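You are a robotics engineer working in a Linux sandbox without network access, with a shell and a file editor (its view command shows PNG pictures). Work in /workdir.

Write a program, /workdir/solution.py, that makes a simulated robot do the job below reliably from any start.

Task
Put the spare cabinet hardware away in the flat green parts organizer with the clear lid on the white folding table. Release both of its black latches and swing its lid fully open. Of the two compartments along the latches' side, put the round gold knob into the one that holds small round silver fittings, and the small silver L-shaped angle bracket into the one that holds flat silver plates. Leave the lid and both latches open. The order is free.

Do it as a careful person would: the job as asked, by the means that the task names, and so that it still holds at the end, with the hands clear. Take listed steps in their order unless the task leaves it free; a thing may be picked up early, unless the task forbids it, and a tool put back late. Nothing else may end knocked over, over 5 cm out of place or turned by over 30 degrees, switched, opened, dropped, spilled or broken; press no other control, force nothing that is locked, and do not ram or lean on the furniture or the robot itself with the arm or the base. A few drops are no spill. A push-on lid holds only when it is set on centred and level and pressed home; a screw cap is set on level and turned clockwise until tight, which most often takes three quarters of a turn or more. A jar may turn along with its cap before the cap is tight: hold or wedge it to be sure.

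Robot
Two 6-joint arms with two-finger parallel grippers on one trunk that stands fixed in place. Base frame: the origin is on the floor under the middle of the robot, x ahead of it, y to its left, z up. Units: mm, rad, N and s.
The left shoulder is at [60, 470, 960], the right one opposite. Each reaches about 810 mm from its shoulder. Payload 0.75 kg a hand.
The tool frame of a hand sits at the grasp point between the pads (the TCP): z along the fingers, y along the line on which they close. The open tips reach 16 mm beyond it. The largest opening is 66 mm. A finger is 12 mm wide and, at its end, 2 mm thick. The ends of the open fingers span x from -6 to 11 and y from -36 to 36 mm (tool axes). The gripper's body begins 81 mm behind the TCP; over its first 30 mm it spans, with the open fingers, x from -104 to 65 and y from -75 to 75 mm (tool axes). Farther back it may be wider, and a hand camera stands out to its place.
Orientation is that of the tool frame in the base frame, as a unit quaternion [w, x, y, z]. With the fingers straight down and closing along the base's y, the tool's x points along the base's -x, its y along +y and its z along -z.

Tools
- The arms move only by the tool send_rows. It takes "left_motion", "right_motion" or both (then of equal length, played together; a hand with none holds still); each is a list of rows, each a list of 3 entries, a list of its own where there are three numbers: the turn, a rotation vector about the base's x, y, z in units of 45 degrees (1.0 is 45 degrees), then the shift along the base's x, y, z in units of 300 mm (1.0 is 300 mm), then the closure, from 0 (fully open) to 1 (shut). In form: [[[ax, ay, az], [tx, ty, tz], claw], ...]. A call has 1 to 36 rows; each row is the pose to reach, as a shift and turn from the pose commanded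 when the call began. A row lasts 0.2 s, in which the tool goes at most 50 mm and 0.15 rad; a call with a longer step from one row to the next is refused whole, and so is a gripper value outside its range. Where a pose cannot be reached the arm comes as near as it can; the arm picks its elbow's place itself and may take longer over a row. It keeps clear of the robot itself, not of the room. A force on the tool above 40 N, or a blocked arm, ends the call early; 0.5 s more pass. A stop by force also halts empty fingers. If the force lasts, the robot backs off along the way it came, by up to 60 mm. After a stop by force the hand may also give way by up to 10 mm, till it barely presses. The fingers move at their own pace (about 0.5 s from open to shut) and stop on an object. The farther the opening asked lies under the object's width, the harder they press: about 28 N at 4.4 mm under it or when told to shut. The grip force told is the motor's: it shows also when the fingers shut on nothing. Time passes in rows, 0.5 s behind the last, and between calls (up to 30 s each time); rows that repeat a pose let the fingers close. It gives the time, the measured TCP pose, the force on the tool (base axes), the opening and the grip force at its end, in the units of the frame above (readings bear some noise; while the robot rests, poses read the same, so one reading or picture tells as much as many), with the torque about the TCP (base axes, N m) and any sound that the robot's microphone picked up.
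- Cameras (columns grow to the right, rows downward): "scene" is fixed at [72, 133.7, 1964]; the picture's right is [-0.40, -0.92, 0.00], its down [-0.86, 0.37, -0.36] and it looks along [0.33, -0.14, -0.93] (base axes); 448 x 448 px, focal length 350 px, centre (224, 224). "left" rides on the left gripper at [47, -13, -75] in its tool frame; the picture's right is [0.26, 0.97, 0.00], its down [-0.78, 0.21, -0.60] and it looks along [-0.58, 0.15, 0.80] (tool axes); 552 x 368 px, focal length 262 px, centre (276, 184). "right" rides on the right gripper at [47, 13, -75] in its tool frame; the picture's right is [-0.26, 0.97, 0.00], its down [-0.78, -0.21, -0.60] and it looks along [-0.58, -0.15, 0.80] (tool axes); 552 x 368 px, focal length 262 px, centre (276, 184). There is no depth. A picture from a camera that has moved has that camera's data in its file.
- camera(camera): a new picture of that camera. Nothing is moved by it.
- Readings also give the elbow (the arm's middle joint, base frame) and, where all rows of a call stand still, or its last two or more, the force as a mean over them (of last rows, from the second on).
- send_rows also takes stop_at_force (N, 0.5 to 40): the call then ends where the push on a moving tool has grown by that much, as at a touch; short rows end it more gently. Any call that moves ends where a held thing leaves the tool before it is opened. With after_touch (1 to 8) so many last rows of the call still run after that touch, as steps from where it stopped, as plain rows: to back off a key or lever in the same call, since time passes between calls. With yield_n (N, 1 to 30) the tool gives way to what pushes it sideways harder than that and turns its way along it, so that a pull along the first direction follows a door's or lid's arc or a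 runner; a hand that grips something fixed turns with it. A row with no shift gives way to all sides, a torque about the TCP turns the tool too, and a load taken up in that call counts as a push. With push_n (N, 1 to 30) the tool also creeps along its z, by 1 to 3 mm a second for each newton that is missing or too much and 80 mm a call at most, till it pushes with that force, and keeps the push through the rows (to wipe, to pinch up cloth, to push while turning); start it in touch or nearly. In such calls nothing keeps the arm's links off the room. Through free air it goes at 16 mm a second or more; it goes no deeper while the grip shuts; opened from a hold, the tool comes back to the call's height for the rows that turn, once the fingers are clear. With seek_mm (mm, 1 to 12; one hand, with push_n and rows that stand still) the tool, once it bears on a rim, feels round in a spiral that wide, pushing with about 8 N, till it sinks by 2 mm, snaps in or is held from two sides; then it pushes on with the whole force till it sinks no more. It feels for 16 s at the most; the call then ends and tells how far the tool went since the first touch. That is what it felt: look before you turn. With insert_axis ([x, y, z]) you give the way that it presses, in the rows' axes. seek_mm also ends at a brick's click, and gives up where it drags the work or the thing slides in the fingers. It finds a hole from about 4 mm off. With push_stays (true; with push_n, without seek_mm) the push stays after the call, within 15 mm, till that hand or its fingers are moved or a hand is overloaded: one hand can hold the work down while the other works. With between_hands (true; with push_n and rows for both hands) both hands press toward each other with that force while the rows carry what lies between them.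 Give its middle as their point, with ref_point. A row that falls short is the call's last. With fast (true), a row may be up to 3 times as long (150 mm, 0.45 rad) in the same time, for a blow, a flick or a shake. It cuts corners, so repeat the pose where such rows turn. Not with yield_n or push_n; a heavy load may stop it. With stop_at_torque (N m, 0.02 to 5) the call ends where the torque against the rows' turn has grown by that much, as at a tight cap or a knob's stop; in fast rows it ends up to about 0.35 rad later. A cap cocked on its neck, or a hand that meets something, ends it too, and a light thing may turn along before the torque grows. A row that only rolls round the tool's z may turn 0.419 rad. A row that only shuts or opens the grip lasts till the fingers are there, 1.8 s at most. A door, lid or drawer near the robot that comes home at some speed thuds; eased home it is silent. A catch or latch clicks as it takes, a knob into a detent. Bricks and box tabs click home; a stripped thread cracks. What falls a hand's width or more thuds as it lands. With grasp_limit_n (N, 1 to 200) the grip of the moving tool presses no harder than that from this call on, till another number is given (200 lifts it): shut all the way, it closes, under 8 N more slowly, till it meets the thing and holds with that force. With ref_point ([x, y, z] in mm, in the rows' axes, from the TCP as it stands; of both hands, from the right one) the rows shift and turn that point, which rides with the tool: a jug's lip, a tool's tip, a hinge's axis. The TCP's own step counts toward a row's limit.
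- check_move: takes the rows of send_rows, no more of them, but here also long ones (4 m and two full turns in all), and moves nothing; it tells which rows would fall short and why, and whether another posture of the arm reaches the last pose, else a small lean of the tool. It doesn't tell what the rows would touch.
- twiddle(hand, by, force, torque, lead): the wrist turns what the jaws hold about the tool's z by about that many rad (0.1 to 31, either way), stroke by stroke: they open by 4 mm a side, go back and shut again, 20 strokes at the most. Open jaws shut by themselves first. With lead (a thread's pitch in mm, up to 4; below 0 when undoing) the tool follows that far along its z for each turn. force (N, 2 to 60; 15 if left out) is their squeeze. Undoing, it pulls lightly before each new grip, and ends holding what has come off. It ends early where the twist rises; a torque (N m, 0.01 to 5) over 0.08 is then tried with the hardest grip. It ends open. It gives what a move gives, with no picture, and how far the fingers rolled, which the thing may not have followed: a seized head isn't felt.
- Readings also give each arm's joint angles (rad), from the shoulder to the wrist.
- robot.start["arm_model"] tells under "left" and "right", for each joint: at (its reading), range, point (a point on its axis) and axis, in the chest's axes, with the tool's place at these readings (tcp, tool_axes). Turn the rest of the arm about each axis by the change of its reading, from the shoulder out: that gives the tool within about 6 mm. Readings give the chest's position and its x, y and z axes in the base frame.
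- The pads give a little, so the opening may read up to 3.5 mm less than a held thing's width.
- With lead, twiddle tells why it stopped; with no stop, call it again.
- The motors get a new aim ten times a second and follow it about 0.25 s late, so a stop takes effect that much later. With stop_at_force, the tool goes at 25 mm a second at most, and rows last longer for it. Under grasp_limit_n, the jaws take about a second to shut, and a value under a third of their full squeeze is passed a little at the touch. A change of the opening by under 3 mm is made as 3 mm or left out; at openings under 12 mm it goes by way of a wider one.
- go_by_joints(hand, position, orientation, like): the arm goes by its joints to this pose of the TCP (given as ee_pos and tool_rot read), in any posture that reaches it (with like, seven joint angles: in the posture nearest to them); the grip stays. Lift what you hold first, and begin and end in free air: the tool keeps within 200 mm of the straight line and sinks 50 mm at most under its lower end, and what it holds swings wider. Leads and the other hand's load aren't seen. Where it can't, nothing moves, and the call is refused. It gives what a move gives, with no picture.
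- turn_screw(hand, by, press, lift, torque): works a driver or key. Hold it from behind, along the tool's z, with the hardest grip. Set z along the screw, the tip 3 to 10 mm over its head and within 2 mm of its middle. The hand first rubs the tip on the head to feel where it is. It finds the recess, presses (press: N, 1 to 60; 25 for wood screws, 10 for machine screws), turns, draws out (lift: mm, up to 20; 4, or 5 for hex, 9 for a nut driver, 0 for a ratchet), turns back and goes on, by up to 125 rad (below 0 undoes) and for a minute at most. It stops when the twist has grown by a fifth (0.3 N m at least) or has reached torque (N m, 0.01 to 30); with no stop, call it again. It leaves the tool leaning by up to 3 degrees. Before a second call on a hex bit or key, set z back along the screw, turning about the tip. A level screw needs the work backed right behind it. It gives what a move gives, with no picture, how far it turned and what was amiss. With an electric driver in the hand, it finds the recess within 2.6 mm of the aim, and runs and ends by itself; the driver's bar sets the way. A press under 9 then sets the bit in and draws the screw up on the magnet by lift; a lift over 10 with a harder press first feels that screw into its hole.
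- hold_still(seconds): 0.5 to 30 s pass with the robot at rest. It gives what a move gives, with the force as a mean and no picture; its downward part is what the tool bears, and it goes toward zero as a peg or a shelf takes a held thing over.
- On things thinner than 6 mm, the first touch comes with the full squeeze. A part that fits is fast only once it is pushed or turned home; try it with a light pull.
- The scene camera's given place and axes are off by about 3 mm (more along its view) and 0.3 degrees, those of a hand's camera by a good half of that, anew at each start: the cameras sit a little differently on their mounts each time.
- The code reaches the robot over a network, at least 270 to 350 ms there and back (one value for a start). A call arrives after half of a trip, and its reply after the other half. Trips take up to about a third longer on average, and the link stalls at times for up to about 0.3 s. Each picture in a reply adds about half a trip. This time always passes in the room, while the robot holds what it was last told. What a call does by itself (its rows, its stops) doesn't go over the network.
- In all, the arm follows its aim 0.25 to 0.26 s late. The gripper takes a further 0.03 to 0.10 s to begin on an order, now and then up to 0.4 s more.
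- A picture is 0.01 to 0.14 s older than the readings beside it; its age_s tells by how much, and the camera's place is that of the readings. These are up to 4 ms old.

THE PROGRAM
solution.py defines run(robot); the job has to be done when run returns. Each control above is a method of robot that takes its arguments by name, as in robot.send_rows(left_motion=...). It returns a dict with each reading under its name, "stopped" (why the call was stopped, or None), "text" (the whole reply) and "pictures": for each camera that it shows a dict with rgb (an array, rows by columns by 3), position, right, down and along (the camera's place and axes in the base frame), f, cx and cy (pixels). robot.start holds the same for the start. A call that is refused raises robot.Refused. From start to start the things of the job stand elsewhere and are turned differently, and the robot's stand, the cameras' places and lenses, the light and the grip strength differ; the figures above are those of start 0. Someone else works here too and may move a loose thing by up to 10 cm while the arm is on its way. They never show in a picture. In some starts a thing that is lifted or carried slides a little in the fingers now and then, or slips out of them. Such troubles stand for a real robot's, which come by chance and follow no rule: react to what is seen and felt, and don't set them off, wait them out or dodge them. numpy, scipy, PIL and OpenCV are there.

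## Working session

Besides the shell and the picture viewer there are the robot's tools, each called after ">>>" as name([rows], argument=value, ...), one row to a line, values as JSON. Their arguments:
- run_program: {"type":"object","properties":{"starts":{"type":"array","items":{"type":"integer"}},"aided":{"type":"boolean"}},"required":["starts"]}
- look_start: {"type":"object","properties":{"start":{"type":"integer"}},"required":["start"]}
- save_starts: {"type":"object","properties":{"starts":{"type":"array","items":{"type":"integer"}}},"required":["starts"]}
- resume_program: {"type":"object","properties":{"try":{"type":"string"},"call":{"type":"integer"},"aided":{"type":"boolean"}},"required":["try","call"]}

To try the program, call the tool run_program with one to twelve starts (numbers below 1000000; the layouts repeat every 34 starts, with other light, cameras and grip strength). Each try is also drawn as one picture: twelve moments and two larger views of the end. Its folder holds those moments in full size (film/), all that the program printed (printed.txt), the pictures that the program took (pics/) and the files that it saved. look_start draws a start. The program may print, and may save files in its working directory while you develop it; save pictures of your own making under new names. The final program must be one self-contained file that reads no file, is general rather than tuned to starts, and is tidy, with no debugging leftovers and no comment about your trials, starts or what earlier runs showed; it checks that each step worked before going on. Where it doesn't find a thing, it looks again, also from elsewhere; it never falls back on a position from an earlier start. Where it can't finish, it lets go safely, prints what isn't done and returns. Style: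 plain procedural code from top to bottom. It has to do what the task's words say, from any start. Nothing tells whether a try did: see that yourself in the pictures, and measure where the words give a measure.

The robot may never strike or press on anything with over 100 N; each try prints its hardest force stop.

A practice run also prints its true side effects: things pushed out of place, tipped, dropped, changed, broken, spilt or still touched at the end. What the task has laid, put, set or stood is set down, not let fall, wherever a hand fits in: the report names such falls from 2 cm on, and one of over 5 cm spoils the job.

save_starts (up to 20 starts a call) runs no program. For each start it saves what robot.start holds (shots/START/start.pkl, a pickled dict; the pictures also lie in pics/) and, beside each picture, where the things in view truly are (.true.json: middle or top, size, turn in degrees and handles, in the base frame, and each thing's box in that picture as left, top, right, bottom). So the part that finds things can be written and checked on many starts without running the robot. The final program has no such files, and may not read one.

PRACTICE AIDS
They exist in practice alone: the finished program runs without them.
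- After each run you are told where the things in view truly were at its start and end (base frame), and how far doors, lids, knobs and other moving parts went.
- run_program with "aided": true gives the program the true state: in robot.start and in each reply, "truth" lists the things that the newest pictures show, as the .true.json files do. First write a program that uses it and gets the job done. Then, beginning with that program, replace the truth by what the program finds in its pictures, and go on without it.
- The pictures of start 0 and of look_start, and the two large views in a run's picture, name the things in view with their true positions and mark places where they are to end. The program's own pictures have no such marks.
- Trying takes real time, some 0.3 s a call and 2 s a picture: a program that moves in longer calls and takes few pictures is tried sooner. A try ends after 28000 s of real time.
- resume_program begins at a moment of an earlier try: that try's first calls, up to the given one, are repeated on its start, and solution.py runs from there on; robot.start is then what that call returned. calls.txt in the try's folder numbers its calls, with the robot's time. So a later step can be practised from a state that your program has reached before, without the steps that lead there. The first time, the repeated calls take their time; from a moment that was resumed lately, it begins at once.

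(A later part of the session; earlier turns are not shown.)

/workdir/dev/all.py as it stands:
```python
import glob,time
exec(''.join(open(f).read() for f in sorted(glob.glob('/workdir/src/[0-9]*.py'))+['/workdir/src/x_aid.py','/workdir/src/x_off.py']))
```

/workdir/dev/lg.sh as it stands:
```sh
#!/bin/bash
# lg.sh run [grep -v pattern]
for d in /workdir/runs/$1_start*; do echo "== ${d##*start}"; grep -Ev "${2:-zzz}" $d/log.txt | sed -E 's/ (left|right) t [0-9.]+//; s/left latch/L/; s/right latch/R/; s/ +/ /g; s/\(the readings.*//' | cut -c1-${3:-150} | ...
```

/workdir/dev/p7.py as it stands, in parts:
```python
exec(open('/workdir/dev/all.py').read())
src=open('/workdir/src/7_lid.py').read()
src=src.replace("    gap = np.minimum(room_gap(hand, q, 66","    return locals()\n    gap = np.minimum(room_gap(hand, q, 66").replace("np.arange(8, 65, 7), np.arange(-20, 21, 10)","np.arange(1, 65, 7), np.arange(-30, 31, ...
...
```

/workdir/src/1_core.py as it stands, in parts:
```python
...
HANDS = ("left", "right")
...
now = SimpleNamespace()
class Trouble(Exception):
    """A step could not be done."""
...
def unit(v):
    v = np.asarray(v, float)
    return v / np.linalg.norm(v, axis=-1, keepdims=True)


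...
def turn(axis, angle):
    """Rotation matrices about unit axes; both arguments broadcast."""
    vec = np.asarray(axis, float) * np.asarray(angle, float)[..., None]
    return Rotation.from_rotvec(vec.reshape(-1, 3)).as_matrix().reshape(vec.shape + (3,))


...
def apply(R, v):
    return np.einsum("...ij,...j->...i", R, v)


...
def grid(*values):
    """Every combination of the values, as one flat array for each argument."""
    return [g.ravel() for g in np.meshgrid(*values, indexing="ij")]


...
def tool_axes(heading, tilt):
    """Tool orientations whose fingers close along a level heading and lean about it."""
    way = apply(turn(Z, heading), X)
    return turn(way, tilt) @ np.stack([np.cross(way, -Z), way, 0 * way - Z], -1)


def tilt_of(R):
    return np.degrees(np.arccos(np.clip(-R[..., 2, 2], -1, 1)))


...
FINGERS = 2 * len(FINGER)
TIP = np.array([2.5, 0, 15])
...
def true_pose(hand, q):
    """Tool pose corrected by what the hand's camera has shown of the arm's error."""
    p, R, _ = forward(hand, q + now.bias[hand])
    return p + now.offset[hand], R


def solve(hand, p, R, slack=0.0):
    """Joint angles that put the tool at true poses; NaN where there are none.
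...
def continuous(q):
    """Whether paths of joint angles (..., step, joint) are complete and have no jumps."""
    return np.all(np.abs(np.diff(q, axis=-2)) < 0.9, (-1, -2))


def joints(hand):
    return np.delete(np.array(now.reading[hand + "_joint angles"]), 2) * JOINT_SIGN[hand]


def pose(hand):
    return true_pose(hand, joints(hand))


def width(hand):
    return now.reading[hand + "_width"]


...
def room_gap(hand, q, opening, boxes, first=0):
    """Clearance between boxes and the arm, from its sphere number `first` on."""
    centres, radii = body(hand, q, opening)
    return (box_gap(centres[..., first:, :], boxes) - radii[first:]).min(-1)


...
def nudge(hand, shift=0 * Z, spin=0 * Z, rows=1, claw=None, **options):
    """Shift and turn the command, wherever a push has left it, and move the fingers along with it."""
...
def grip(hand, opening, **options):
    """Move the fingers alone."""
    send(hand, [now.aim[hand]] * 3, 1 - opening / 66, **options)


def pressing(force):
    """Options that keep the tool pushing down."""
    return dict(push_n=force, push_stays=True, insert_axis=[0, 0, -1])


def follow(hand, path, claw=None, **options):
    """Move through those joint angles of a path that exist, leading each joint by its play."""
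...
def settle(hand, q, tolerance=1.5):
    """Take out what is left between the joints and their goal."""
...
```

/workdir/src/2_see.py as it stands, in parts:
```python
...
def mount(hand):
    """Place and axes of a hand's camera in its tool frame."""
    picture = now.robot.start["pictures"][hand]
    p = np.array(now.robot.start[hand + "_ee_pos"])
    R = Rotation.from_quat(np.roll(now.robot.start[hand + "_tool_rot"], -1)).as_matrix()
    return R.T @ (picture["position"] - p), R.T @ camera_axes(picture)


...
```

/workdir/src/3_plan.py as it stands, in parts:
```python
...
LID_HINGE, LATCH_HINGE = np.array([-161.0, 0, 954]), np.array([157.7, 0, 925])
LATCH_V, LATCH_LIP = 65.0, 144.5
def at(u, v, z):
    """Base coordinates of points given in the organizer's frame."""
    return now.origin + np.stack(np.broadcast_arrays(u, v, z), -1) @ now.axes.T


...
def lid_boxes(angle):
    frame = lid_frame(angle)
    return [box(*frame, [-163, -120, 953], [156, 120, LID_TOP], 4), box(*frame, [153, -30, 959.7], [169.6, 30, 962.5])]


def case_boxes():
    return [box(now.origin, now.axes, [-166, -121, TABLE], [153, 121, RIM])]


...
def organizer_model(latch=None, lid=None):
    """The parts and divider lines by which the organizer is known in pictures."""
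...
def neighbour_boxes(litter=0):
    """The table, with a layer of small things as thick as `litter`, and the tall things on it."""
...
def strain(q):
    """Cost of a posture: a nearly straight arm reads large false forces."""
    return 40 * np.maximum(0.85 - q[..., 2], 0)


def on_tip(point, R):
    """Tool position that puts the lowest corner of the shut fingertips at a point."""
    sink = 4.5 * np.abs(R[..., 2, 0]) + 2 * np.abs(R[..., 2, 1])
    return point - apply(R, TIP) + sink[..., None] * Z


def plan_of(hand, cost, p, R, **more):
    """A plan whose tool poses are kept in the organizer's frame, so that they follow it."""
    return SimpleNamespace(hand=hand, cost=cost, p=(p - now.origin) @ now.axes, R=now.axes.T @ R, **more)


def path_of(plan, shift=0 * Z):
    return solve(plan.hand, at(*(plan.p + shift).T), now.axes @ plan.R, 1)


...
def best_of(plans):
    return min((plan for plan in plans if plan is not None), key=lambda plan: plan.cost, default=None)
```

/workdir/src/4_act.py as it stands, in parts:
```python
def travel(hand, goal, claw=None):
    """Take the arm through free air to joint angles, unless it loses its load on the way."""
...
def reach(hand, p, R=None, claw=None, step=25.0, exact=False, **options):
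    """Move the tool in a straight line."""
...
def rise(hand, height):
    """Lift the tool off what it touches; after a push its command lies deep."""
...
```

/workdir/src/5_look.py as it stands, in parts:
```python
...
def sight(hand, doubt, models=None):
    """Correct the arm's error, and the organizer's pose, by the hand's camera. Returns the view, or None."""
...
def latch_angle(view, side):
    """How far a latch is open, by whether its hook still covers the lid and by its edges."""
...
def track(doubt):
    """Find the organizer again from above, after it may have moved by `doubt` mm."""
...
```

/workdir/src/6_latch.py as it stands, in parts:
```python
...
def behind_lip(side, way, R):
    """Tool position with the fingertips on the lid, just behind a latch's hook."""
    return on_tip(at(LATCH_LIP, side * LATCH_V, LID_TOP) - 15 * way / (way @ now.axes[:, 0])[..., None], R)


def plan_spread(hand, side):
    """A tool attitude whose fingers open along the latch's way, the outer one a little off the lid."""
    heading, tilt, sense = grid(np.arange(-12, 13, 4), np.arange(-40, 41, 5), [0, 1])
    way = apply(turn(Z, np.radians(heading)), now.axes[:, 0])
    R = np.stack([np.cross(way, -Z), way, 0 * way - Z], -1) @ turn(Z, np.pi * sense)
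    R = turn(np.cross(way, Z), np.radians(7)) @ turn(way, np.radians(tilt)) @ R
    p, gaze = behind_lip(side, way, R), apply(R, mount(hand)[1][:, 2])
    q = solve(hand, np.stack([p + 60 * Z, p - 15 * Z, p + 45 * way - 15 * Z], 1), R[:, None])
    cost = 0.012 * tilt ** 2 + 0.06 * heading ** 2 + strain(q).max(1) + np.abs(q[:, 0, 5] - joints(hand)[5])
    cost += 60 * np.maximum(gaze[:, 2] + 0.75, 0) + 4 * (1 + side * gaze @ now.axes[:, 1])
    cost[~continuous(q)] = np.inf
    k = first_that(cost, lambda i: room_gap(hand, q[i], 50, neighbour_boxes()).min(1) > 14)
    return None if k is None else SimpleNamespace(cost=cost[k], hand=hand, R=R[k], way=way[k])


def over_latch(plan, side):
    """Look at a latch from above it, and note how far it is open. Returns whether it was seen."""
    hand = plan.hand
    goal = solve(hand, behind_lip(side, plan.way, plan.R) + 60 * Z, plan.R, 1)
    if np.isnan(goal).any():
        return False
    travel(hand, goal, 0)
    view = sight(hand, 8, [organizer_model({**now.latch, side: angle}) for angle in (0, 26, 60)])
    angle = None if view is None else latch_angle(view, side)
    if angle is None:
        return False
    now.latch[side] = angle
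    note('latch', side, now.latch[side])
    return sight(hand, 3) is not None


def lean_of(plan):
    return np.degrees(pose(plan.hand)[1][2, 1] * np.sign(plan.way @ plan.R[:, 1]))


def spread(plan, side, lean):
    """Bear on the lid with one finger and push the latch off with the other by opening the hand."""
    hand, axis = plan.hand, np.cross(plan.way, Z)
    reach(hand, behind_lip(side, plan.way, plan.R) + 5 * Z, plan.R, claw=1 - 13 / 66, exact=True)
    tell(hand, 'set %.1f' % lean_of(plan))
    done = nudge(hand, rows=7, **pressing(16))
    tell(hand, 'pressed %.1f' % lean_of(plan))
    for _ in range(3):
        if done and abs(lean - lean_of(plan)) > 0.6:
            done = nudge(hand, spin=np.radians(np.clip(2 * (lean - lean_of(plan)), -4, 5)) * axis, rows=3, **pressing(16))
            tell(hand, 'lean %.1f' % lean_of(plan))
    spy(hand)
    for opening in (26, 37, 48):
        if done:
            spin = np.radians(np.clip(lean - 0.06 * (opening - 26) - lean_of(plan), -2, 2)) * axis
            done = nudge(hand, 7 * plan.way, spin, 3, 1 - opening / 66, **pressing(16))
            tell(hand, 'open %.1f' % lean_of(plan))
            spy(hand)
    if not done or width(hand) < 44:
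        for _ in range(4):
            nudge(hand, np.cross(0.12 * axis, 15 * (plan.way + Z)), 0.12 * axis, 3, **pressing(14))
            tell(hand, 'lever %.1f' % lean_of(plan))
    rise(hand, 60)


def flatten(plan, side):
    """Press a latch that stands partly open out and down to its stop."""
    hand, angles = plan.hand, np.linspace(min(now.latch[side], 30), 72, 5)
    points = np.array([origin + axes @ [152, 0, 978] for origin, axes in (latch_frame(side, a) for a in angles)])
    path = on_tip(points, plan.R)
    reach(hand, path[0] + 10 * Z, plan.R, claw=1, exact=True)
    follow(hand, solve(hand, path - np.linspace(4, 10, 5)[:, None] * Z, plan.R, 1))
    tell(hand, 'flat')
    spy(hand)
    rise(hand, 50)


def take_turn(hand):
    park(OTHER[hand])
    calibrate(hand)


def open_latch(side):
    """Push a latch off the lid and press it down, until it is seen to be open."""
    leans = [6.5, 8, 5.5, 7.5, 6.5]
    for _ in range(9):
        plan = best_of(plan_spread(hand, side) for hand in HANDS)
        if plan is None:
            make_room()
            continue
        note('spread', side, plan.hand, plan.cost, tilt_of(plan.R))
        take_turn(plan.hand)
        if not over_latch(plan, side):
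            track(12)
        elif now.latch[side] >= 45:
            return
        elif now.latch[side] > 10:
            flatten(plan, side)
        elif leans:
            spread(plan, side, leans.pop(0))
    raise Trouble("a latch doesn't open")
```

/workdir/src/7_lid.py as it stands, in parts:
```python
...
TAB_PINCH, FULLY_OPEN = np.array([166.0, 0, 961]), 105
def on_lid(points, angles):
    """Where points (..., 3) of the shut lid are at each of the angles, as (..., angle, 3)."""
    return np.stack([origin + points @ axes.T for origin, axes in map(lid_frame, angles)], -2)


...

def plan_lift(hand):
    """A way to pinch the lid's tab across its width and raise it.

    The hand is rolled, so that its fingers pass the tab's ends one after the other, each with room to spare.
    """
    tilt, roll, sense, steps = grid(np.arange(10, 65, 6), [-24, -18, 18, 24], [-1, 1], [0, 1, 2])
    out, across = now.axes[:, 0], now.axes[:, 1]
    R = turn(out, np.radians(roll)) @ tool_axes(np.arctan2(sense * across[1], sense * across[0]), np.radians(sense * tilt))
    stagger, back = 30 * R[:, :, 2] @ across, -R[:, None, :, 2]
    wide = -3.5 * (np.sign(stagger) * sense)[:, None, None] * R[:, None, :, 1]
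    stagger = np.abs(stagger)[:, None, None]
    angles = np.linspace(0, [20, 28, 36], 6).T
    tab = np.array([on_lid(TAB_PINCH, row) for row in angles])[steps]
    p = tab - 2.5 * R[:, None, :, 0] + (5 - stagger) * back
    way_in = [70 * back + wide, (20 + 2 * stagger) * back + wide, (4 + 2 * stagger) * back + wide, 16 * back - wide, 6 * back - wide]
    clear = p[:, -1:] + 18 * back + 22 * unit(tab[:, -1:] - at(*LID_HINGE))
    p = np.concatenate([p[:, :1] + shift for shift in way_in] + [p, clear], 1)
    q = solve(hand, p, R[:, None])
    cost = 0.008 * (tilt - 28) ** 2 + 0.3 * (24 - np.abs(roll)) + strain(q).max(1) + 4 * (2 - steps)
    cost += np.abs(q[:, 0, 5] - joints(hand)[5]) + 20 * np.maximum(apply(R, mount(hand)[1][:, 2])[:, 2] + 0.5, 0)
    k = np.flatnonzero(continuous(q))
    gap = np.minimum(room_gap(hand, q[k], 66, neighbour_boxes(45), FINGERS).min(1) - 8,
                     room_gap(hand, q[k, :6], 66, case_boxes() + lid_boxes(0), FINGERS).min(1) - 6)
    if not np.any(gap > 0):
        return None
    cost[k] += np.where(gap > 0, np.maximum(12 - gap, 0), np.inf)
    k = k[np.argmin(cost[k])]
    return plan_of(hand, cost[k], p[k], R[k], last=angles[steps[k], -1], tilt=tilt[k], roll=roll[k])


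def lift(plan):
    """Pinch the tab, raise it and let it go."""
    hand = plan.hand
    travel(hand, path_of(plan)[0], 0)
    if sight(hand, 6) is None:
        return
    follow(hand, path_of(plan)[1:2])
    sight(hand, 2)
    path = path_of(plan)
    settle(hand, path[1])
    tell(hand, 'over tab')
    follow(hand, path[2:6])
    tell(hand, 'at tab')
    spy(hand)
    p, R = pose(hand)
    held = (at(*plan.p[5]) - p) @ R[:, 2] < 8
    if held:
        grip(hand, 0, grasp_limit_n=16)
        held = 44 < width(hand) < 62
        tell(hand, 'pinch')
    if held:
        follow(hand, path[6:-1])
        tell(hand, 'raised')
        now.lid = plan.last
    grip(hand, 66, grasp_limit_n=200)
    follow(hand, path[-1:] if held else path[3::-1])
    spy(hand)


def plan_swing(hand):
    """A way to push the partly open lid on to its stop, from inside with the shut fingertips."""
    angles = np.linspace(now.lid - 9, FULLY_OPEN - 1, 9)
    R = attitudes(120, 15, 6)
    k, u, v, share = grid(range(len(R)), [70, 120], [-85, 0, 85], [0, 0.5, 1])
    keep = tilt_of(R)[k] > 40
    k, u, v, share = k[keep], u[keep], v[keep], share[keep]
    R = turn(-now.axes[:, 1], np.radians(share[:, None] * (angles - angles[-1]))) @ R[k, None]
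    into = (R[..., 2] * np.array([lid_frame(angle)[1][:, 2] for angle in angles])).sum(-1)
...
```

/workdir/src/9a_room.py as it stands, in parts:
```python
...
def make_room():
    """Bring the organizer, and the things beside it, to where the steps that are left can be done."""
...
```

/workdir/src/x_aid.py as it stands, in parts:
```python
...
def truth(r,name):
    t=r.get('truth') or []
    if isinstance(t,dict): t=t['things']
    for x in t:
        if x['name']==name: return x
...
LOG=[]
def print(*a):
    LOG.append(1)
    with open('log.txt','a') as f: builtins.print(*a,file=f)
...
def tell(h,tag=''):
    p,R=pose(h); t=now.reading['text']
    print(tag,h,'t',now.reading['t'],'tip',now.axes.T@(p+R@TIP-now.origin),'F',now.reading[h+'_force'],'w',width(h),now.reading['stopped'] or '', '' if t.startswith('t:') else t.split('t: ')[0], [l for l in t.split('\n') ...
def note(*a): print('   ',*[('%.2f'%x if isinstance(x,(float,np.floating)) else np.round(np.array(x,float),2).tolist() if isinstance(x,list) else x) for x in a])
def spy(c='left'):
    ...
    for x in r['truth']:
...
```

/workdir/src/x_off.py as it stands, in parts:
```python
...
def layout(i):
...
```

```bash
cd /workdir; python - <<'E'
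s=open('src/6_latch.py').read()
a=s.index('def over_latch'); b=s.index('def lean_of')
s=s[:a]+'''def over_latch(plan, side, out):
    """Sight the organizer from above a latch and `out` mm outside it. Returns the view, or None."""
    goal = solve(plan.hand, behind_lip(side, plan.way, plan.R) + 60 * Z + out * plan.way, plan.R, 1)
    if np.isnan(goal).any():
        return None
    travel(plan.hand, goal, 0)
    angles = (0, 35, 60) if out else (now.latch[side],)
    return sight(plan.hand, 8, [organizer_model({**now.latch, side: angle}) for angle in angles])


def see_latch(plan, side):
    """Measure how far a latch is open."""
    for out in (40, 25, 10):
        view = over_latch(plan, side, out)
        angle = None if view is None else latch_angle(view, side)
        if angle is not None:
            now.latch[side] = angle
            dump_latch(view, side, plan.hand)
            note('latch', side, angle)
            return
        track(12)
    raise Trouble("a latch can't be seen")


'''+s[b:]
s=s.replace('''            tell(hand, 'open %.1f' % lean_of(plan))
            spy(hand)
    if not done or width(hand) < 44:
''','''            tell(hand, 'open %.1f' % lean_of(plan))
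    spy(hand)
    if done and width(hand) > 44:
        spin = np.radians(np.clip(-2 - lean_of(plan), -8, 0)) * axis
        nudge(hand, 9 * plan.way + np.cross(spin, 28 * plan.way + 15 * Z), spin, 5, 0, **pressing(12))
        tell(hand, 'wide %.1f' % lean_of(plan))
        spy(hand)
    else:
''')
s=s.replace('''    spy(hand)
    for opening in (26''','''    for opening in (26''')
a=s.index('def flatten'); b=s.index('def take_turn')
s=s[:a]+'''def flatten(plan, side):
    """Push a latch that stands partly open on to its stop, with the shut fingertips behind its hook."""
    hand = plan.hand
    path = on_tip(at([166, 166, 180, 194, 184], side * LATCH_V, [990, 967, 962, 956, 970]), plan.R)
    reach(hand, path[0], plan.R, claw=1, exact=True)
    path = solve(hand, path, plan.R, 1)
    if follow(hand, path[1:-1]):
        settle(hand, path[-2], 2.5)
        tell(hand, 'flat')
        follow(hand, path[-1:])
    spy(hand)
    rise(hand, 50)


'''+s[b:]
a=s.index('def open_latch')
s=s[:a]+'''def open_latch(side):
    """Push a latch off the lid and on to its stop, until it is seen to be open."""
    leans, pushes = [6.5, 8, 5.5, 7.5, 6.5], 0
    for _ in range(10):
        plan = best_of(plan_spread(hand, side) for hand in HANDS)
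        if plan is None:
            make_room()
            continue
        note('spread', side, plan.hand, plan.cost, tilt_of(plan.R))
        take_turn(plan.hand)
        if over_latch(plan, side, 0) is None:
            track(12)
            continue
        if now.latch[side] > 10:
            flatten(plan, side)
            pushes += 1
        elif leans:
            spread(plan, side, leans.pop(0))
        see_latch(plan, side)
        if pushes and now.latch[side] >= 60 - 8 * pushes:
            return
    raise Trouble("a latch doesn't open")
'''
s=s.replace("p + 45 * way - 15 * Z], 1)","p + 62 * way - 20 * Z, p + 40 * way + 60 * Z], 1)")
open('src/6_latch.py','w').write(s)

s=open('src/7_lid.py').read()
a=s.index('def plan_lift'); b=s.index('def plan_swing')
s=s[:a]+'''def plan_lift(hand):
    """A way to pinch the lid's tab across its width, which nearly fills the open hand, and raise it.

    The hand comes down rolled: one finger passes the tab's end wide and moves up to it, then the other one follows.
    """
    tilt, lead, sense, steps = grid(np.arange(10, 65, 6), [-1, 1], [-1, 1], [0, 1, 2])
    out, across = now.axes[:, 0], now.axes[:, 1]
    level = tool_axes(np.arctan2(sense * across[1], sense * across[0]), np.radians(sense * tilt))
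    aside, back = lead[:, None] * across, -level[:, :, 2]
    rolled = turn(np.cross(back, aside), np.radians(15)) @ level
    R = np.stack([rolled] * 4 + [level] * 8, 1)
    angles = np.linspace(0, [20, 28, 36], 6).T
    tab = np.array([on_lid(TAB_PINCH, row) for row in angles])[steps]
    wide, high = np.array([[7, 7, 7, -2, -2], [60, 14, -7, -7, -9]])[:, :, None]
    finger = tab[:, :1] + (30 + wide) * aside[:, None] + high * back[:, None] + 1.5 * out
    way_in = finger - 33 * (lead * sense)[:, None, None] * R[:, :5, :, 1] - apply(R[:, :5], TIP)
    p = tab - 10 * back[:, None] - apply(level, TIP)[:, None]
    p = np.concatenate([way_in, p, p[:, -1:] + 18 * back[:, None] + 22 * unit(tab[:, -1:] - at(*LID_HINGE))], 1)
    q = solve(hand, p, R)
    cost = 0.008 * (tilt - 24) ** 2 + strain(q).max(1) + 4 * (2 - steps) + np.abs(q[:, 0, 5] - joints(hand)[5])
    cost += 20 * np.maximum(apply(rolled, mount(hand)[1][:, 2])[:, 2] + 0.5, 0)
    k = np.flatnonzero(continuous(q))
    gap = np.minimum(room_gap(hand, q[k], 66, neighbour_boxes(45), FINGERS).min(1) - 8,
                     room_gap(hand, q[k, :6], 66, case_boxes() + lid_boxes(0), FINGERS).min(1) - 6)
    if not np.any(gap > 0):
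        return None
    cost[k] += np.where(gap > 0, np.maximum(12 - gap, 0), np.inf)
    k = k[np.argmin(cost[k])]
    return plan_of(hand, cost[k], p[k], R[k], last=angles[steps[k], -1], tilt=tilt[k], roll=lead[k])


def lift(plan):
    """Pinch the tab, raise it and let it go."""
    hand = plan.hand
    travel(hand, path_of(plan)[0], 0)
    if sight(hand, 6) is None:
        return
    follow(hand, path_of(plan)[1:2])
    sight(hand, 2)
    path, held = path_of(plan), True
    for q in path[1:6]:
        if held:
            follow(hand, q[None])
            settle(hand, q, 2.5)
            p, R = true_pose(hand, q)
            held = (p - pose(hand)[0]) @ R[:, 2] < 6
            tell(hand, 'to tab')
    spy(hand)
    if held:
        grip(hand, 0, grasp_limit_n=16)
        held = 44 < width(hand) < 62
        tell(hand, 'pinch')
    if held:
        follow(hand, path[6:-1])
        tell(hand, 'raised')
        now.lid = plan.last
    grip(hand, 66, grasp_limit_n=200)
    if held:
        follow(hand, path[-1:])
    else:
        reach(hand, pose(hand)[0] - 50 * pose(hand)[1][:, 2])
    spy(hand)


'''+s[b:]
open('src/7_lid.py','w').write(s)
s=open('src/x_aid.py').read()
s+='''
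def dump_latch(view,side,hand):
    if 'truth' not in now.robot.start: return
    r=now.robot.camera(camera=hand); x=truth(r,'organizer %s latch'%('right' if side>0 else 'left'))
    if x: pickle.dump(dict(view={k:(v.astype('float16') if getattr(v,'size',0)>99 else v) for k,v in vars(view).items()},origin=now.origin,axes=now.axes,side=side,angle=x['now'],latch=dict(now.latch)),open('latch%03d.pkl'%len(LOG),'wb'))
'''
open('src/x_aid.py','w').write(s)
E
cat > dev/t6.py <<'E'
exec(open('/workdir/dev/all.py').read())
for i in (6,10,0,4):
    layout(i)
    p=best_of(plan_lift(h) for h in HANDS)
    if p is None: print(i,None); continue
    print(i,p.hand,p.tilt,p.roll)
    for P,R in list(zip(p.p,p.R))[:7]: print('  ',P+R@(TIP+[0,33,0]),P+R@(TIP-[0,33,0]))
E
export OMP_NUM_THREADS=1; python dev/t6.py
```

```text
6 left 28 -1
   [ 203.7   26.8 1029.1] [ 195.7  -37.  1014. ]
   [182.1  26.8 988.4] [174.1 -37.  973.4]
   [172.2  26.8 969.9] [164.2 -37.  954.8]
   [172.2  35.8 969.9] [164.2 -28.  954.8]
   [163.3  38.  953.1] [163.3 -28.  953.1]
   [161.3  33.  952.2] [161.3 -33.  952.2]
   [157.8  33.  993.1] [157.8 -33.  993.1]
10 right 22 1
   [ 196.4  -26.8 1032.5] [ 190.    37.  1016.6]
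   [179.1 -26.8 989.8] [172.7  37.  974. ]
   [171.3 -26.8 970.3] [164.9  37.  954.5]
   [171.3 -35.8 970.3] [164.9  28.  954.5]
   [164.1 -38.  952.7] [164.1  28.  952.7]
   [162.3 -33.  951.7] [162.3  33.  951.7]
   [158.8 -33.  992.7] [158.8  33.  992.7]
0 left 46 1
   [ 210.7   37.  1002.7] [ 222.9  -26.8 1014.5]
   [177.6  37.  970.7] [189.9 -26.8 982.6]
   [162.5  37.  956.1] [174.8 -26.8 968. ]
   [162.5  28.  956.1] [174.8 -35.8 968. ]
   [161.   28.  954.7] [161.  -38.  954.7]
   [158.8  33.  954.1] [158.8 -33.  954.1]
   [156.6  33.  985.9] [156.6 -33.  985.9]
4 None
```

```bash
cd /workdir; ./mk e22; cat > dev/lg2.sh <<'E'
#!/bin/bash
# lg2.sh run [extra grep -v pattern] [chars per start]
cd /workdir; dev/lg.sh $1 "sight|above|angles|^(set|pressed|lean|open) |spot|delivery|silver|organizer |slide left \[0. 0|${2:-zzz}" 130 | sed -E 's/ F \[[^]]*\]//; s/np\.(int|float)64//g; s/ lid -?0 moved//g; s/ moved//g; s/\.00//g; s/ 0\. \]/]/; s/ tip//; s/[(),'"'"']//g' | awk -v n=${3:-3000} 'BEGIN{RS="== "} NR>1{gsub(/\n+/,"; "); gsub(/  +/," "); print "== " substr($0,1,n)}'
E
chmod +x dev/lg2.sh
```

```text
(no output)
```

>>> run_program(starts=[25,6,10,19], aided=true)

```text
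start 25: the program ran to its end; ended at 337 s after 215 calls; force stops 0; side effects: none; picture: runs/023_start25/film.png
truly, at the start (base frame, mm): organizer left latch middle [233.0, -51.0, 957.0], turned to 0.0 degrees (shut 0.0, open 60.0); organizer right latch middle [231.0, -181.0, 957.0], turned to 0.0 degrees (shut 0.0, open 60.0); organizer lid middle [390.0, -119.0, 970.0], turned to -0.0 degrees (shut 0.0, open 105.0); brass cabinet knob middle [405.0, 52.0, 893.0], turned -142.0 degrees; angle bracket middle [312.0, 73.0, 900.0], turned 115.0 degrees; impact driver middle [380.0, -450.0, 1018.0], turned 10.0 degrees; impact driver chuck middle [459.0, -436.0, 1071.0], turned to 0.0 degrees (shut 0.0, open 360.0); impact driver battery middle [385.0, -449.0, 908.0], turned 10.0 degrees; plinth clip pack middle [400.0, 440.0, 896.0], turned 0.0 degrees; green parts cup middle [320.0, 310.0, 935.0], turned -90.0 degrees; lid middle [550.0, -640.0, 1120.0], turned -90.0 degrees; cam fitting middle [305.0, 325.0, 890.0], turned -95.0 degrees; cam fitting middle [335.0, 325.0, 890.0], turned -93.0 degrees; twist drill bit middle [300.0, -620.0, 884.0], turned -90.0 degrees; cam fitting middle [304.0, 296.0, 890.0], turned -88.0 degrees; cam fitting middle [336.0, 294.0, 890.0], turned -93.0 degrees
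truly, at the end (base frame, mm): organizer left latch middle [220.0, -116.0, 941.0], turned to 60.0 degrees (shut 0.0, open 60.0); organizer right latch middle [262.0, -239.0, 951.0], turned to 35.9 degrees (shut 0.0, open 60.0); organizer lid middle [627.0, -77.0, 1105.0], turned to 104.7 degrees (shut 0.0, open 105.0); brass cabinet knob middle [354.0, -212.0, 897.0], turned 93.0 degrees; organizer's front right compartment top [359.0, -206.0, 884.0], turned -73.0 degrees; angle bracket middle [329.0, -97.0, 907.0], turned 162.0 degrees; organizer's front left compartment top [330.0, -95.0, 884.0], turned -73.0 degrees; impact driver middle [380.0, -450.0, 1018.0], turned 10.0 degrees; impact driver chuck middle [459.0, -436.0, 1071.0], turned to 0.0 degrees (shut 0.0, open 360.0); twist drill bit middle [300.0, -620.0, 884.0], turned -90.0 degrees; lid middle [550.0, -640.0, 1120.0], turned -90.0 degrees; impact driver battery middle [385.0, -449.0, 908.0], turned 10.0 degrees; plinth clip pack middle [400.0, 440.0, 896.0], turned 0.0 degrees; water bottle middle [550.0, -640.0, 1001.0], turned -90.0 degrees; green parts cup middle [320.0, 310.0, 935.0], turned -90.0 degrees; cam fitting middle [305.0, 325.0, 890.0], turned -95.0 degrees
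truly, parts that move: organizer left latch turns from 0 (shut) to 60 (open) degrees: 0 at the start, 0 to 60 on the way, 60 at the end; organizer right latch turns from 0 (shut) to 60 (open) degrees: 0 at the start, 0 to 60 on the way, 35.9 at the end; organizer lid turns from 0 (shut) to 105 (open) degrees: -0 at the start, -0 to 104.7 on the way, 104.7 at the end; impact driver chuck turns from 0 (shut) to 360 (open) degrees: 0 at the start, 0 to 0 on the way, 0 at the end; impact driver direction switch slides from 0 (shut) to 7 (open) mm: 0 at the start, 0 to 0 on the way, 0 at the end; impact driver trigger slides from 0 (shut) to 8 (open) mm: -0 at the start, -0 to -0 on the way, -0 at the end; impact driver battery release catch turns from 0 (shut) to 14 (open) degrees: -0 at the start, -0 to -0 on the way, -0 at the end
cpu 28 t 335

start 6: the program ran to its end; ended at 221 s after 147 calls; force stops 0; side effects: none; picture: runs/023_start6/film.png
truly, at the start (base frame, mm): organizer left latch middle [227.0, 199.0, 957.0], turned to 0.0 degrees (shut 0.0, open 60.0); organizer right latch middle [246.0, 70.0, 957.0], turned to 0.0 degrees (shut 0.0, open 60.0); organizer lid middle [392.0, 158.0, 970.0], turned to -0.0 degrees (shut 0.0, open 105.0); brass cabinet knob middle [357.0, 351.0, 893.0], turned -66.0 degrees; organizer's front right compartment top [327.0, 90.0, 884.0], turned -80.0 degrees; angle bracket middle [281.0, 337.0, 900.0], turned -54.0 degrees; organizer's front left compartment top [310.0, 203.0, 884.0], turned -80.0 degrees; green parts cup middle [320.0, 610.0, 935.0], turned -90.0 degrees; cup hinge middle [350.0, 450.0, 888.0], turned -30.0 degrees; carpenter pencil middle [317.0, 530.0, 883.0], turned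 0.0 degrees; cam fitting middle [305.0, 625.0, 890.0], turned -95.0 degrees; cam fitting middle [335.0, 625.0, 890.0], turned -93.0 degrees; twist drill bit middle [300.0, -320.0, 884.0], turned -90.0 degrees; hinge pack middle [510.0, 525.0, 919.0], turned 9.0 degrees; hinge pack middle [490.0, 502.0, 893.0], turned 1.0 degrees; water bottle middle [550.0, -340.0, 1001.0], turned -90.0 degrees
truly, at the end (base frame, mm): organizer left latch middle [205.0, 204.0, 941.0], turned to 60.0 degrees (shut 0.0, open 60.0); organizer right latch middle [218.0, 74.0, 941.0], turned to 60.0 degrees (shut 0.0, open 60.0); organizer lid middle [613.0, 180.0, 1105.0], turned to 105.0 degrees (shut 0.0, open 105.0); brass cabinet knob middle [332.0, 98.0, 897.0], turned -122.0 degrees; organizer's front right compartment top [328.0, 94.0, 884.0], turned -82.0 degrees; angle bracket middle [313.0, 211.0, 908.0], turned -134.0 degrees; organizer's front left compartment top [316.0, 207.0, 884.0], turned -82.0 degrees; green parts cup middle [320.0, 610.0, 935.0], turned -90.0 degrees; carpenter pencil middle [317.0, 530.0, 883.0], turned 0.0 degrees; cup hinge middle [350.0, 450.0, 888.0], turned -30.0 degrees; plinth clip pack middle [400.0, 740.0, 896.0], turned 0.0 degrees; hinge pack middle [510.0, 525.0, 919.0], turned 9.0 degrees; hinge pack middle [490.0, 502.0, 893.0], turned 1.0 degrees; hinge pack middle [520.0, 550.0, 893.0], turned 3.0 degrees; water bottle middle [550.0, -340.0, 1001.0], turned -90.0 degrees
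truly, parts that move: organizer left latch turns from 0 (shut) to 60 (open) degrees: 0 at the start, 0 to 60 on the way, 60 at the end; organizer right latch turns from 0 (shut) to 60 (open) degrees: 0 at the start, 0 to 60 on the way, 60 at the end; organizer lid turns from 0 (shut) to 105 (open) degrees: -0 at the start, -0 to 105 on the way, 105 at the end; impact driver chuck turns from 0 (shut) to 360 (open) degrees: 0 at the start, 0 to 0 on the way, 0 at the end
cpu 15 t 219

start 10: the program ran to its end; ended at 257 s after 181 calls; force stops 3, the hardest at 46 N; side effects: none; picture: runs/023_start10/film.png
truly, at the start (base frame, mm): organizer left latch middle [269.0, -178.0, 957.0], turned to 0.0 degrees (shut 0.0, open 60.0); organizer right latch middle [283.0, -307.0, 957.0], turned to 0.0 degrees (shut 0.0, open 60.0); organizer lid middle [433.0, -226.0, 970.0], turned to -0.0 degrees (shut 0.0, open 105.0); brass cabinet knob middle [329.0, -11.0, 893.0], turned -70.0 degrees; organizer's front right compartment top [365.0, -291.0, 884.0], turned -82.0 degrees; angle bracket middle [299.0, 52.0, 900.0], turned 164.0 degrees; organizer's front left compartment top [353.0, -177.0, 884.0], turned -82.0 degrees; impact driver middle [380.0, -450.0, 1018.0], turned 10.0 degrees; impact driver chuck middle [459.0, -436.0, 1071.0], turned to 0.0 degrees (shut 0.0, open 360.0); impact driver battery middle [385.0, -449.0, 908.0], turned 10.0 degrees; plinth clip pack middle [400.0, 440.0, 896.0], turned 0.0 degrees; green parts cup middle [320.0, 310.0, 935.0], turned -90.0 degrees; impact driver battery release catch middle [444.0, -439.0, 908.0], turned to -0.0 degrees (shut 0.0, open 14.0); lid middle [550.0, -640.0, 1120.0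], turned -90.0 degrees; cam fitting middle [305.0, 325.0, 890.0], turned -95.0 degrees; cam fitting middle [335.0, 325.0, 890.0], turned -93.0 degrees
truly, at the end (base frame, mm): organizer left latch middle [249.0, -179.0, 941.0], turned to 60.0 degrees (shut 0.0, open 60.0); organizer right latch middle [264.0, -308.0, 941.0], turned to 60.0 degrees (shut 0.0, open 60.0); organizer lid middle [653.0, -198.0, 1107.0], turned to 103.0 degrees (shut 0.0, open 105.0); brass cabinet knob middle [379.0, -291.0, 897.0], turned -135.0 degrees; organizer's front right compartment top [374.0, -287.0, 884.0], turned -81.0 degrees; angle bracket middle [365.0, -172.0, 906.0], turned -179.0 degrees; organizer's front left compartment top [361.0, -174.0, 884.0], turned -81.0 degrees; impact driver middle [380.0, -450.0, 1018.0], turned 10.0 degrees; impact driver chuck middle [459.0, -436.0, 1071.0], turned to 0.0 degrees (shut 0.0, open 360.0); twist drill bit middle [300.0, -620.0, 884.0], turned -90.0 degrees; impact driver battery middle [385.0, -449.0, 908.0], turned 10.0 degrees; plinth clip pack middle [400.0, 440.0, 896.0], turned 0.0 degrees; impact driver battery release catch middle [444.0, -439.0, 908.0], turned to -0.0 degrees (shut 0.0, open 14.0); green parts cup middle [320.0, 310.0, 935.0], turned -90.0 degrees; cam fitting middle [305.0, 325.0, 890.0], turned -95.0 degrees; cam fitting middle [335.0, 325.0, 890.0], turned -93.0 degrees
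truly, parts that move: organizer left latch turns from 0 (shut) to 60 (open) degrees: 0 at the start, 0 to 60 on the way, 60 at the end; organizer right latch turns from 0 (shut) to 60 (open) degrees: 0 at the start, 0 to 60 on the way, 60 at the end; organizer lid turns from 0 (shut) to 105 (open) degrees: -0 at the start, -0 to 103 on the way, 103 at the end; impact driver chuck turns from 0 (shut) to 360 (open) degrees: 0 at the start, 0 to 0 on the way, 0 at the end; impact driver battery release catch turns from 0 (shut) to 14 (open) degrees: -0 at the start, -0 to -0 on the way, -0 at the end; impact driver trigger slides from 0 (shut) to 8 (open) mm: -0 at the start, -0 to -0 on the way, -0 at the end; impact driver direction switch slides from 0 (shut) to 7 (open) mm: 0 at the start, 0 to 0 on the way, 0 at the end
cpu 21 t 255

start 19: the program ran to its end; ended at 273 s after 166 calls; force stops 0; side effects: none; picture: runs/023_start19/film.png
truly, at the start (base frame, mm): organizer left latch middle [465.0, 127.0, 957.0], turned to 0.0 degrees (shut 0.0, open 60.0); organizer right latch middle [335.0, 127.0, 957.0], turned to 0.0 degrees (shut 0.0, open 60.0); organizer lid middle [400.0, -31.0, 970.0], turned to -0.0 degrees (shut 0.0, open 105.0); brass cabinet knob middle [408.0, 229.0, 893.0], turned -102.0 degrees; organizer's front right compartment top [343.0, 43.0, 884.0], turned -178.0 degrees; angle bracket middle [326.0, 179.0, 900.0], turned 173.0 degrees; organizer's front left compartment top [457.0, 43.0, 884.0], turned -178.0 degrees; green parts cup middle [370.0, 460.0, 935.0], turned -90.0 degrees; impact driver middle [430.0, -300.0, 1018.0], turned 10.0 degrees; cam fitting middle [355.0, 475.0, 890.0], turned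 -95.0 degrees; cam fitting middle [354.0, 446.0, 890.0], turned -88.0 degrees; twist drill bit middle [350.0, -470.0, 884.0], turned -90.0 degrees; cam fitting middle [385.0, 475.0, 890.0], turned -93.0 degrees; cam fitting middle [386.0, 444.0, 890.0], turned -93.0 degrees; impact driver chuck middle [509.0, -286.0, 1071.0], turned to 0.0 degrees (shut 0.0, open 360.0); carpenter pencil middle [367.0, 380.0, 883.0], turned 0.0 degrees
truly, at the end (base frame, mm): organizer left latch middle [440.0, 188.0, 941.0], turned to 60.0 degrees (shut 0.0, open 60.0); organizer right latch middle [310.0, 183.0, 941.0], turned to 60.0 degrees (shut 0.0, open 60.0); organizer lid middle [391.0, -208.0, 1109.0], turned to 101.2 degrees (shut 0.0, open 105.0); brass cabinet knob middle [408.0, 229.0, 893.0], turned -102.0 degrees; organizer's front right compartment top [322.0, 72.0, 884.0], turned -176.0 degrees; angle bracket middle [577.0, 461.0, 900.0], turned -86.0 degrees; organizer's front left compartment top [436.0, 76.0, 884.0], turned -176.0 degrees; impact driver chuck middle [509.0, -286.0, 1071.0], turned to 0.0 degrees (shut 0.0, open 360.0); impact driver middle [430.0, -300.0, 1018.0], turned 10.0 degrees; green parts cup middle [370.0, 460.0, 935.0], turned -90.0 degrees; fluted dowel middle [353.0, -113.0, 889.0], turned -173.0 degrees; door damper middle [449.0, -109.0, 891.0], turned -176.0 degrees; fluted dowel middle [350.0, -51.0, 889.0], turned -174.0 degrees; parts organizer middle [382.0, 2.0, 916.0], turned -178.0 degrees; fluted dowel middle [304.0, -53.0, 889.0], turned 179.0 degrees; door damper middle [446.0, -45.0, 891.0], turned -174.0 degrees
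truly, parts that move: organizer left latch turns from 0 (shut) to 60 (open) degrees: 0 at the start, 0 to 60 on the way, 60 at the end; organizer right latch turns from 0 (shut) to 60 (open) degrees: 0 at the start, 0 to 60 on the way, 60 at the end; organizer lid turns from 0 (shut) to 105 (open) degrees: -0 at the start, -0 to 101.2 on the way, 101.2 at the end; impact driver chuck turns from 0 (shut) to 360 (open) degrees: 0 at the start, 0 to 0 on the way, 0 at the end; open hinge carton right flap turns from 0 (shut) to 120 (open) degrees: 92 at the start, 91.3 to 93.4 on the way, 91.4 at the end; open hinge carton front flap turns from 0 (shut) to 120 (open) degrees: 61.5 at the start, 61.5 to 61.5 on the way, 61.5 at the end
TROUBLE the right arm has no clear way
cpu 31 t 269
```

```bash
cd /workdir; dev/lg2.sh 023
```

```text
== 10; best pose 13.06 [0.2 0.1] -0; spread 1 right 2.82 7 | L 0 R 0 [-2.1 -0.8] 0.0; lever 10.8 [123.2 61.8 980.6] w 24.8 ; lever 17.3 [122.9 61.7 981.6] w 24.5 ; lever 23.5 [122.4 61.5 983.1] w 24.5 ; lever 29.8 [121.7 61.6 984.4] w 24.5 ; latch 1 15; spread 1 right 1.75 7 | L 0 R -0 [-4.1 1. ] 0.6; latch 1 0; spread 1 right 1.75 7 | L 0 R 21 [-6.2 0.2] 0.6; wide -0.7 [150.5 62.7 976.7] w 65.9 | L 0 R 21 [-6.2 0.2] 0.6; latch 1 20; spread 1 right 1.75 7 | L 0 R 28 [-10.4 -1.4] 0.6; latch 1 30; spread 1 right 1.77 7; flat [192.6 64.4 957. ] w 0.0 | L 0 R 60 [-7.1 -0.3] 0.0; latch 1 50; spread -1 right 5.08 7 | L 31 R 60 [-10. -0.2] -0.1; wide -1.4 [152.7 -66.5 976.8] w 65.9 | L 32 R 60 [-10. -0.2] -0.1; latch -1 35; spread -1 right 1.75 7; flat [193.6 -64.6 955.6] w 0.0 | L 60 R 60 [-3.4 -2.1] 0.6; latch -1 60; best pose 6.73 [-2.4 -2.7] 0.45; lift right 0.87 tilt 22 roll 1 last 36.0; to tab [176.4 6.2 981.8] w 65.9 ; to tab [168.8 5.7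 960.2] w 65.9 ; to tab [166.8 -5.7 963.6] w 65.9 ; to tab [163.7 -6.1 953.2] w 65.9 ; to tab [161.9 0. 951.6] w 65.9 | L 60 R 60 [-4.4 -3.6] 0.0; pinch [162.4 1. 950.9] w 59.4 ; raised [ 98. -3.9 1139.5] w 59.8 | L 60 R 60 lid 37 [-8.5 -2.6] 0.6; lid angle 35 0.83; swing right 16.12 u 120 v 0; swung 103.5 [-226. -1.7 1224.5] w 0.0 | L 60 R 60 lid 102 [-8.5 -2.6] 0.6; lid angle 102.50 1; carry knob right 1.38 0 [ 377.9 -287.6 890. 5.1]; at thing [ 94.9 -221.2 882.1] w 56.5 ; gripped [ 95.9 -222.6 882.9] w 26.6 ; put [ 75.5 56.9 899.5] w 27.4 | L 60 R 60 lid 103 [-8.5 -2.6] 0.6; carry bracket right 4.96 -16 [ 365.1 -173.8 896. 3.2]; at thing [ 96.3 -280.5 886.5] w 28.4 ; gripped [ 96.5 -280.2 886.9] w 1.4 ; holds 428.34; put [ 50.9 -58.2 907.6] w 1.4 | L 60 R 60 lid 103 [-8.5 -2.6] 0.6; home [8.3 4.] -0.68 | L 60 R 60 lid 103 [-8.5 -2.6] 0.6; cpu 21 t 255; 
== 19; best pose 38.35 [24.6 15.6] 0; better place bracket 16.50 [571. 455. 880.]; carry bracket left 2.30 -8 [571. 455. 880. 4.8]; at thing [206.3 54.4 890. ] w 28.0 ; gripped [206.1 54.2 890.5] w 1.4 ; holds 327.51; put [ 508.6 -178.7 905.2] w 1.4 | L 0 R 0 [0. 0.] 0.0; slide left [24.6 15.6] 0.04; drag [125.9 91.1 973.7] w 0.0 ; dragged [150. 106.9 973.9] w 0.0 | L 0 R 0 [23. 16.4] -0.6; slide left [ 1.6 -1.7] 0.55; spread 1 left 2.62 7 | L 0 R 30 [21. 15.4] -0.6; wide -1.6 [154.7 67. 974.1] w 66.1 | L 0 R 30 [21. 15.4] -0.6; latch 1 30; spread 1 left 1.74 7; flat [194.7 65.8 954.9] w 0.0 | L 0 R 60 [28. 17.8] -1.1; latch 1 60; spread -1 left 8.56 16.52 | L 27 R 60 [25.9 17.2] -1.7; wide -1.7 [150.8 -68.2 977.7] w 66.1 | L 32 R 60 [25.9 17.2] -1.7; latch -1 30; spread -1 left 5.34 16.52; flat [193.6 -66.8 964.8] w 0.0 | L 60 R 60 [32. 15.4] -0.6; latch -1 60; best pose 15.96 [32.9 16.3] -0.57; lift left 1.98 tilt 28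 roll -1 last 36.0; to tab [177.1 -6.4 982.6] w 65.5 ; to tab [166.1 -5.5 961.6] w 65.5 ; to tab [166. 2.2 963.4] w 65.5 ; to tab [161.4 4.4 964.4] w 64.4 | L 60 R 60 [25.9 17.8] 1.7 | L 60 R 60 [26.8 18. ] 2.9; lid angle 0 1; best pose 14.13 [26.6 18.6] 2.46; lift left 2.04 tilt 28 roll -1 last 36.0; to tab [179.9 -4.8 980.9] w 65.5 ; to tab [169.7 -3. 959.6] w 65.5 ; to tab [168.2 4.1 966. ] w 65.8 ; to tab [164.3 5.1 951.9] w 65.5 ; to tab [159.4 -0.5 951.8] w 65.5 | L 60 R 60 lid 1 [25.8 19. ] 2.9; pinch [158.6 -0.7 952.2] w 57.7 ; raised [ 94.5 -0.9 1136.7] w 57.7 | L 60 R 60 lid 38 [30.9 17.4] 2.3; lid angle 37.50 0.92; swing left 21.71 u 120 v 85; swung 103.9 [-228. 85.4 1225.3] w 0.0 | L 60 R 60 lid 100 [30.9 17.4] 2.3; lid angle 101 0.96; swing right 7.62 u 120 v 0; swung 103.1 [-224.2 -0.8 1225.7] w 0.0 | L 60 R 60 lid 101 [30.9 17.4] 2.3; TROUBLE the right arm has no clear way | L 60 R 60 lid 101 [30.9 17.4] 2.3; cpu 31 t 269; 
== 25; best pose 12.56 [ 0. -0.2] 0.06; spread 1 right 2.33 7 | L 0 R 22 [-1. -0.] 0.0; wide -1.7 [153.8 64. 977.9] w 65.9 | L 0 R 22 [-1. -0.] 0.0; latch 1 25; spread 1 right 1.80 7; flat [195.9 62. 958.7] w 0.0 | L 0 R 44 [-12.9 -1. ] 1.1; latch 1 50; spread 1 right 1.80 7; flat [192. 66. 956.5] w 0.0 | L 0 R 60 [-9.9 -1.6] 0.6; latch 1 60; spread -1 right 4.94 7 | L 30 R 60 [-11.9 -1.6] 0.6; wide -1.7 [151.9 -65.7 977.8] w 65.9 | L 31 R 60 [-11.9 -1.6] 0.6; latch -1 35; spread -1 right 1.78 7; flat [193.2 -66.3 961.1] w 0.0 | L 60 R 60 [-2. -1.2] 1.7; latch -1 60; best pose 6.34 [-2.6 -2.7] 1.43; lift right 1.36 tilt 22 roll 1 last 36.0; to tab [175.9 7.6 981. ] w 65.9 ; to tab [166.9 6.3 962.2] w 65.9 ; to tab [166.7 -5.8 962.2] w 65.9 ; to tab [164.1 -6.9 951.6] w 65.9 ; to tab [161.7 -2.3 956.3] w 65.9 | L 60 R 60 [-2. -1.2] 1.7;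 pinch [161.1 -3.7 957.1] w 59.7 ; raised [ 98.1 -4.1 1138.5] w 59.9 | L 60 R 60 lid 36 [-7.9 -5.3] 1.7; lid angle 0 0.79; best pose 6.94 [-6.6 -9.] 2.45; lift right 1.32 tilt 22 roll 1 last 36.0; to tab [178.3 2.7 979.9] w 65.9 ; to tab [169.4 3.3 966. ] w 65.9 ; to tab [167.9 -4.4 964.4] w 65.9 ; to tab [164.7 -6.6 952. ] w 65.9 ; to tab [161.4 -0.5 953.5] w 65.6 | L 60 R 60 lid 36 [-7.9 -5.3] 1.7; pinch [161.8 0.1 948.2] w 0.0 | L 60 R 60 lid 36 [-7.9 -5.3] 1.7; lid angle 36 0.78; swing right 17.76 u 120 v 0; swung 104.1 [-227.7 2. 1220.3] w 0.0 | L 60 R 36 lid 101 [-94.7 32.9] 16.9; lid angle 100 1; swing right 13.59 u 120 v 85; swung 104.3 [-228.4 83.8 1217.6] w 0.0 | L 60 R 36 lid 104 [-94.7 32.9] 16.9; lid angle 104.50 1; carry bracket right 11.19 -16 [ 402.7 -114. 896. 7.9]; carry bracket right 2.77 -8 [ 402.7 -114. 896. 3. ]; at thing [ 128.7 -191.7 886.8] w 28.1 ; gripped [ 130.7 -193. 886.8] w 1.4 ; holds 286.76; put [ 58.8 -47.9 902.4] w 1.4 | L 60 R 36 lid 104 [-94.7 32.9] 16.9; carry knob right 17.73 24 [ 432.3 -224.1 890. 4.2]; at thing [ 21.6 -223.4 887.1] w 56.2 ; gripped [ 22.3 -220. 886.3] w 26.7 ; put [ 80. 66.3 897.8] w 26.7 | L 60 R 36 lid 104 [-94.7 32.9] 16.9; home [ 84. -56.4] -17.12; best pose 21.93 [-28.3 6.5] 14; slide left [ 58.9 -41.9] -3.12; drag [ 35.9 2. 925.3] w 3.8 ; dragged [ 95.2 -41.6 926.2] w 3.8 | L 60 R 36 lid 105 [-26.3 12.9] 15.6; slide left [-1.4 -3.2] -2.04 | L 60 R 36 lid 105 [-26.3 12.9] 15.6; cpu 28 t 335; 
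== 6; best pose 12.42 [-0. -0.2] 0.11; spread 1 left 4.47 7 | L 0 R 26 [0. 0.] 0.0; wide -1.9 [150.3 66.1 975.4] w 65.9 | L 0 R 29 [0.1 1. ] 0.0; latch 1 30; spread 1 left 1.78 7; flat [195.1 63.7 954.5] w 0.0 | L 0 R 60 [5.5] -1.1; latch 1 60; spread -1 left 5.07 7 | L 26 R 60 [2.7 3.1] -0.6; wide -2.0 [151.5 -59.4 975.6] w 65.9 | L 27 R 60 [2.7 3.1] -0.6; latch -1 25; spread -1 left 1.80 7; flat [192.1 -65.5 955.9] w 0.0 | L 60 R 60 [2.7 3.1] -0.6; latch -1 60; best pose 6.07 [3.8 2.8] -0.65; lift left 1.57 tilt 28 roll -1 last 36.0; to tab [178.8 -5.1 983. ] w 65.9 ; to tab [167.5 -4.2 962.8] w 65.9 ; to tab [166.9 4.6 963.2] w 65.9 ; to tab [161.5 6.1 953. ] w 65.9 ; to tab [161.6 -1.5 952. ] w 65.9 | L 60 R 60 [2.9 4. ] -0.6; pinch [160.7 -3.4 952.9] w 59.7 ; raised [ 97.1 2.7 1140.6] w 59.9 | L 60 R 60 lid 36 [2.9 4. ] -0.6; lid angle 37 0.78; swing left 16.13 u 120 v -85; swung 103.3 [-225.2 -84.5 1224.8] w 0.0 | L 60 R 60 lid 105 [-4.1 -0.3] -2.8; lid angle 104 1; carry knob left 0.25 0 [322.3 94.7 890. 5.9]; carry knob left 0.57 0 [322.6 94.7 890. 5.4]; at thing [ 67.5 -267.4 887.4] w 55.7 ; gripped [ 68.1 -267.6 885.9] w 27.0 ; put [ 76.1 55. 896.9] w 26.8 | L 60 R 60 lid 105 [-4.1 -0.3] -2.8; carry bracket left 1.27 0 [311.3 208.9 896. 10.3]; at thing [ 110.1 -202.8 891.7] w 27.7 ; gripped [ 110.5 -203. 890.5] w 1.3 ; holds 339.61; put [ 62.3 -72.3 906.6] w 1.3 | L 60 R 60 lid 105 [-4.1 -0.3] -2.8; home [ 3.4 -2.7] 3.55 | L 60 R 60 lid 105 [-4.1 -0.3] -2.8; cpu 15 t 219; 
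```

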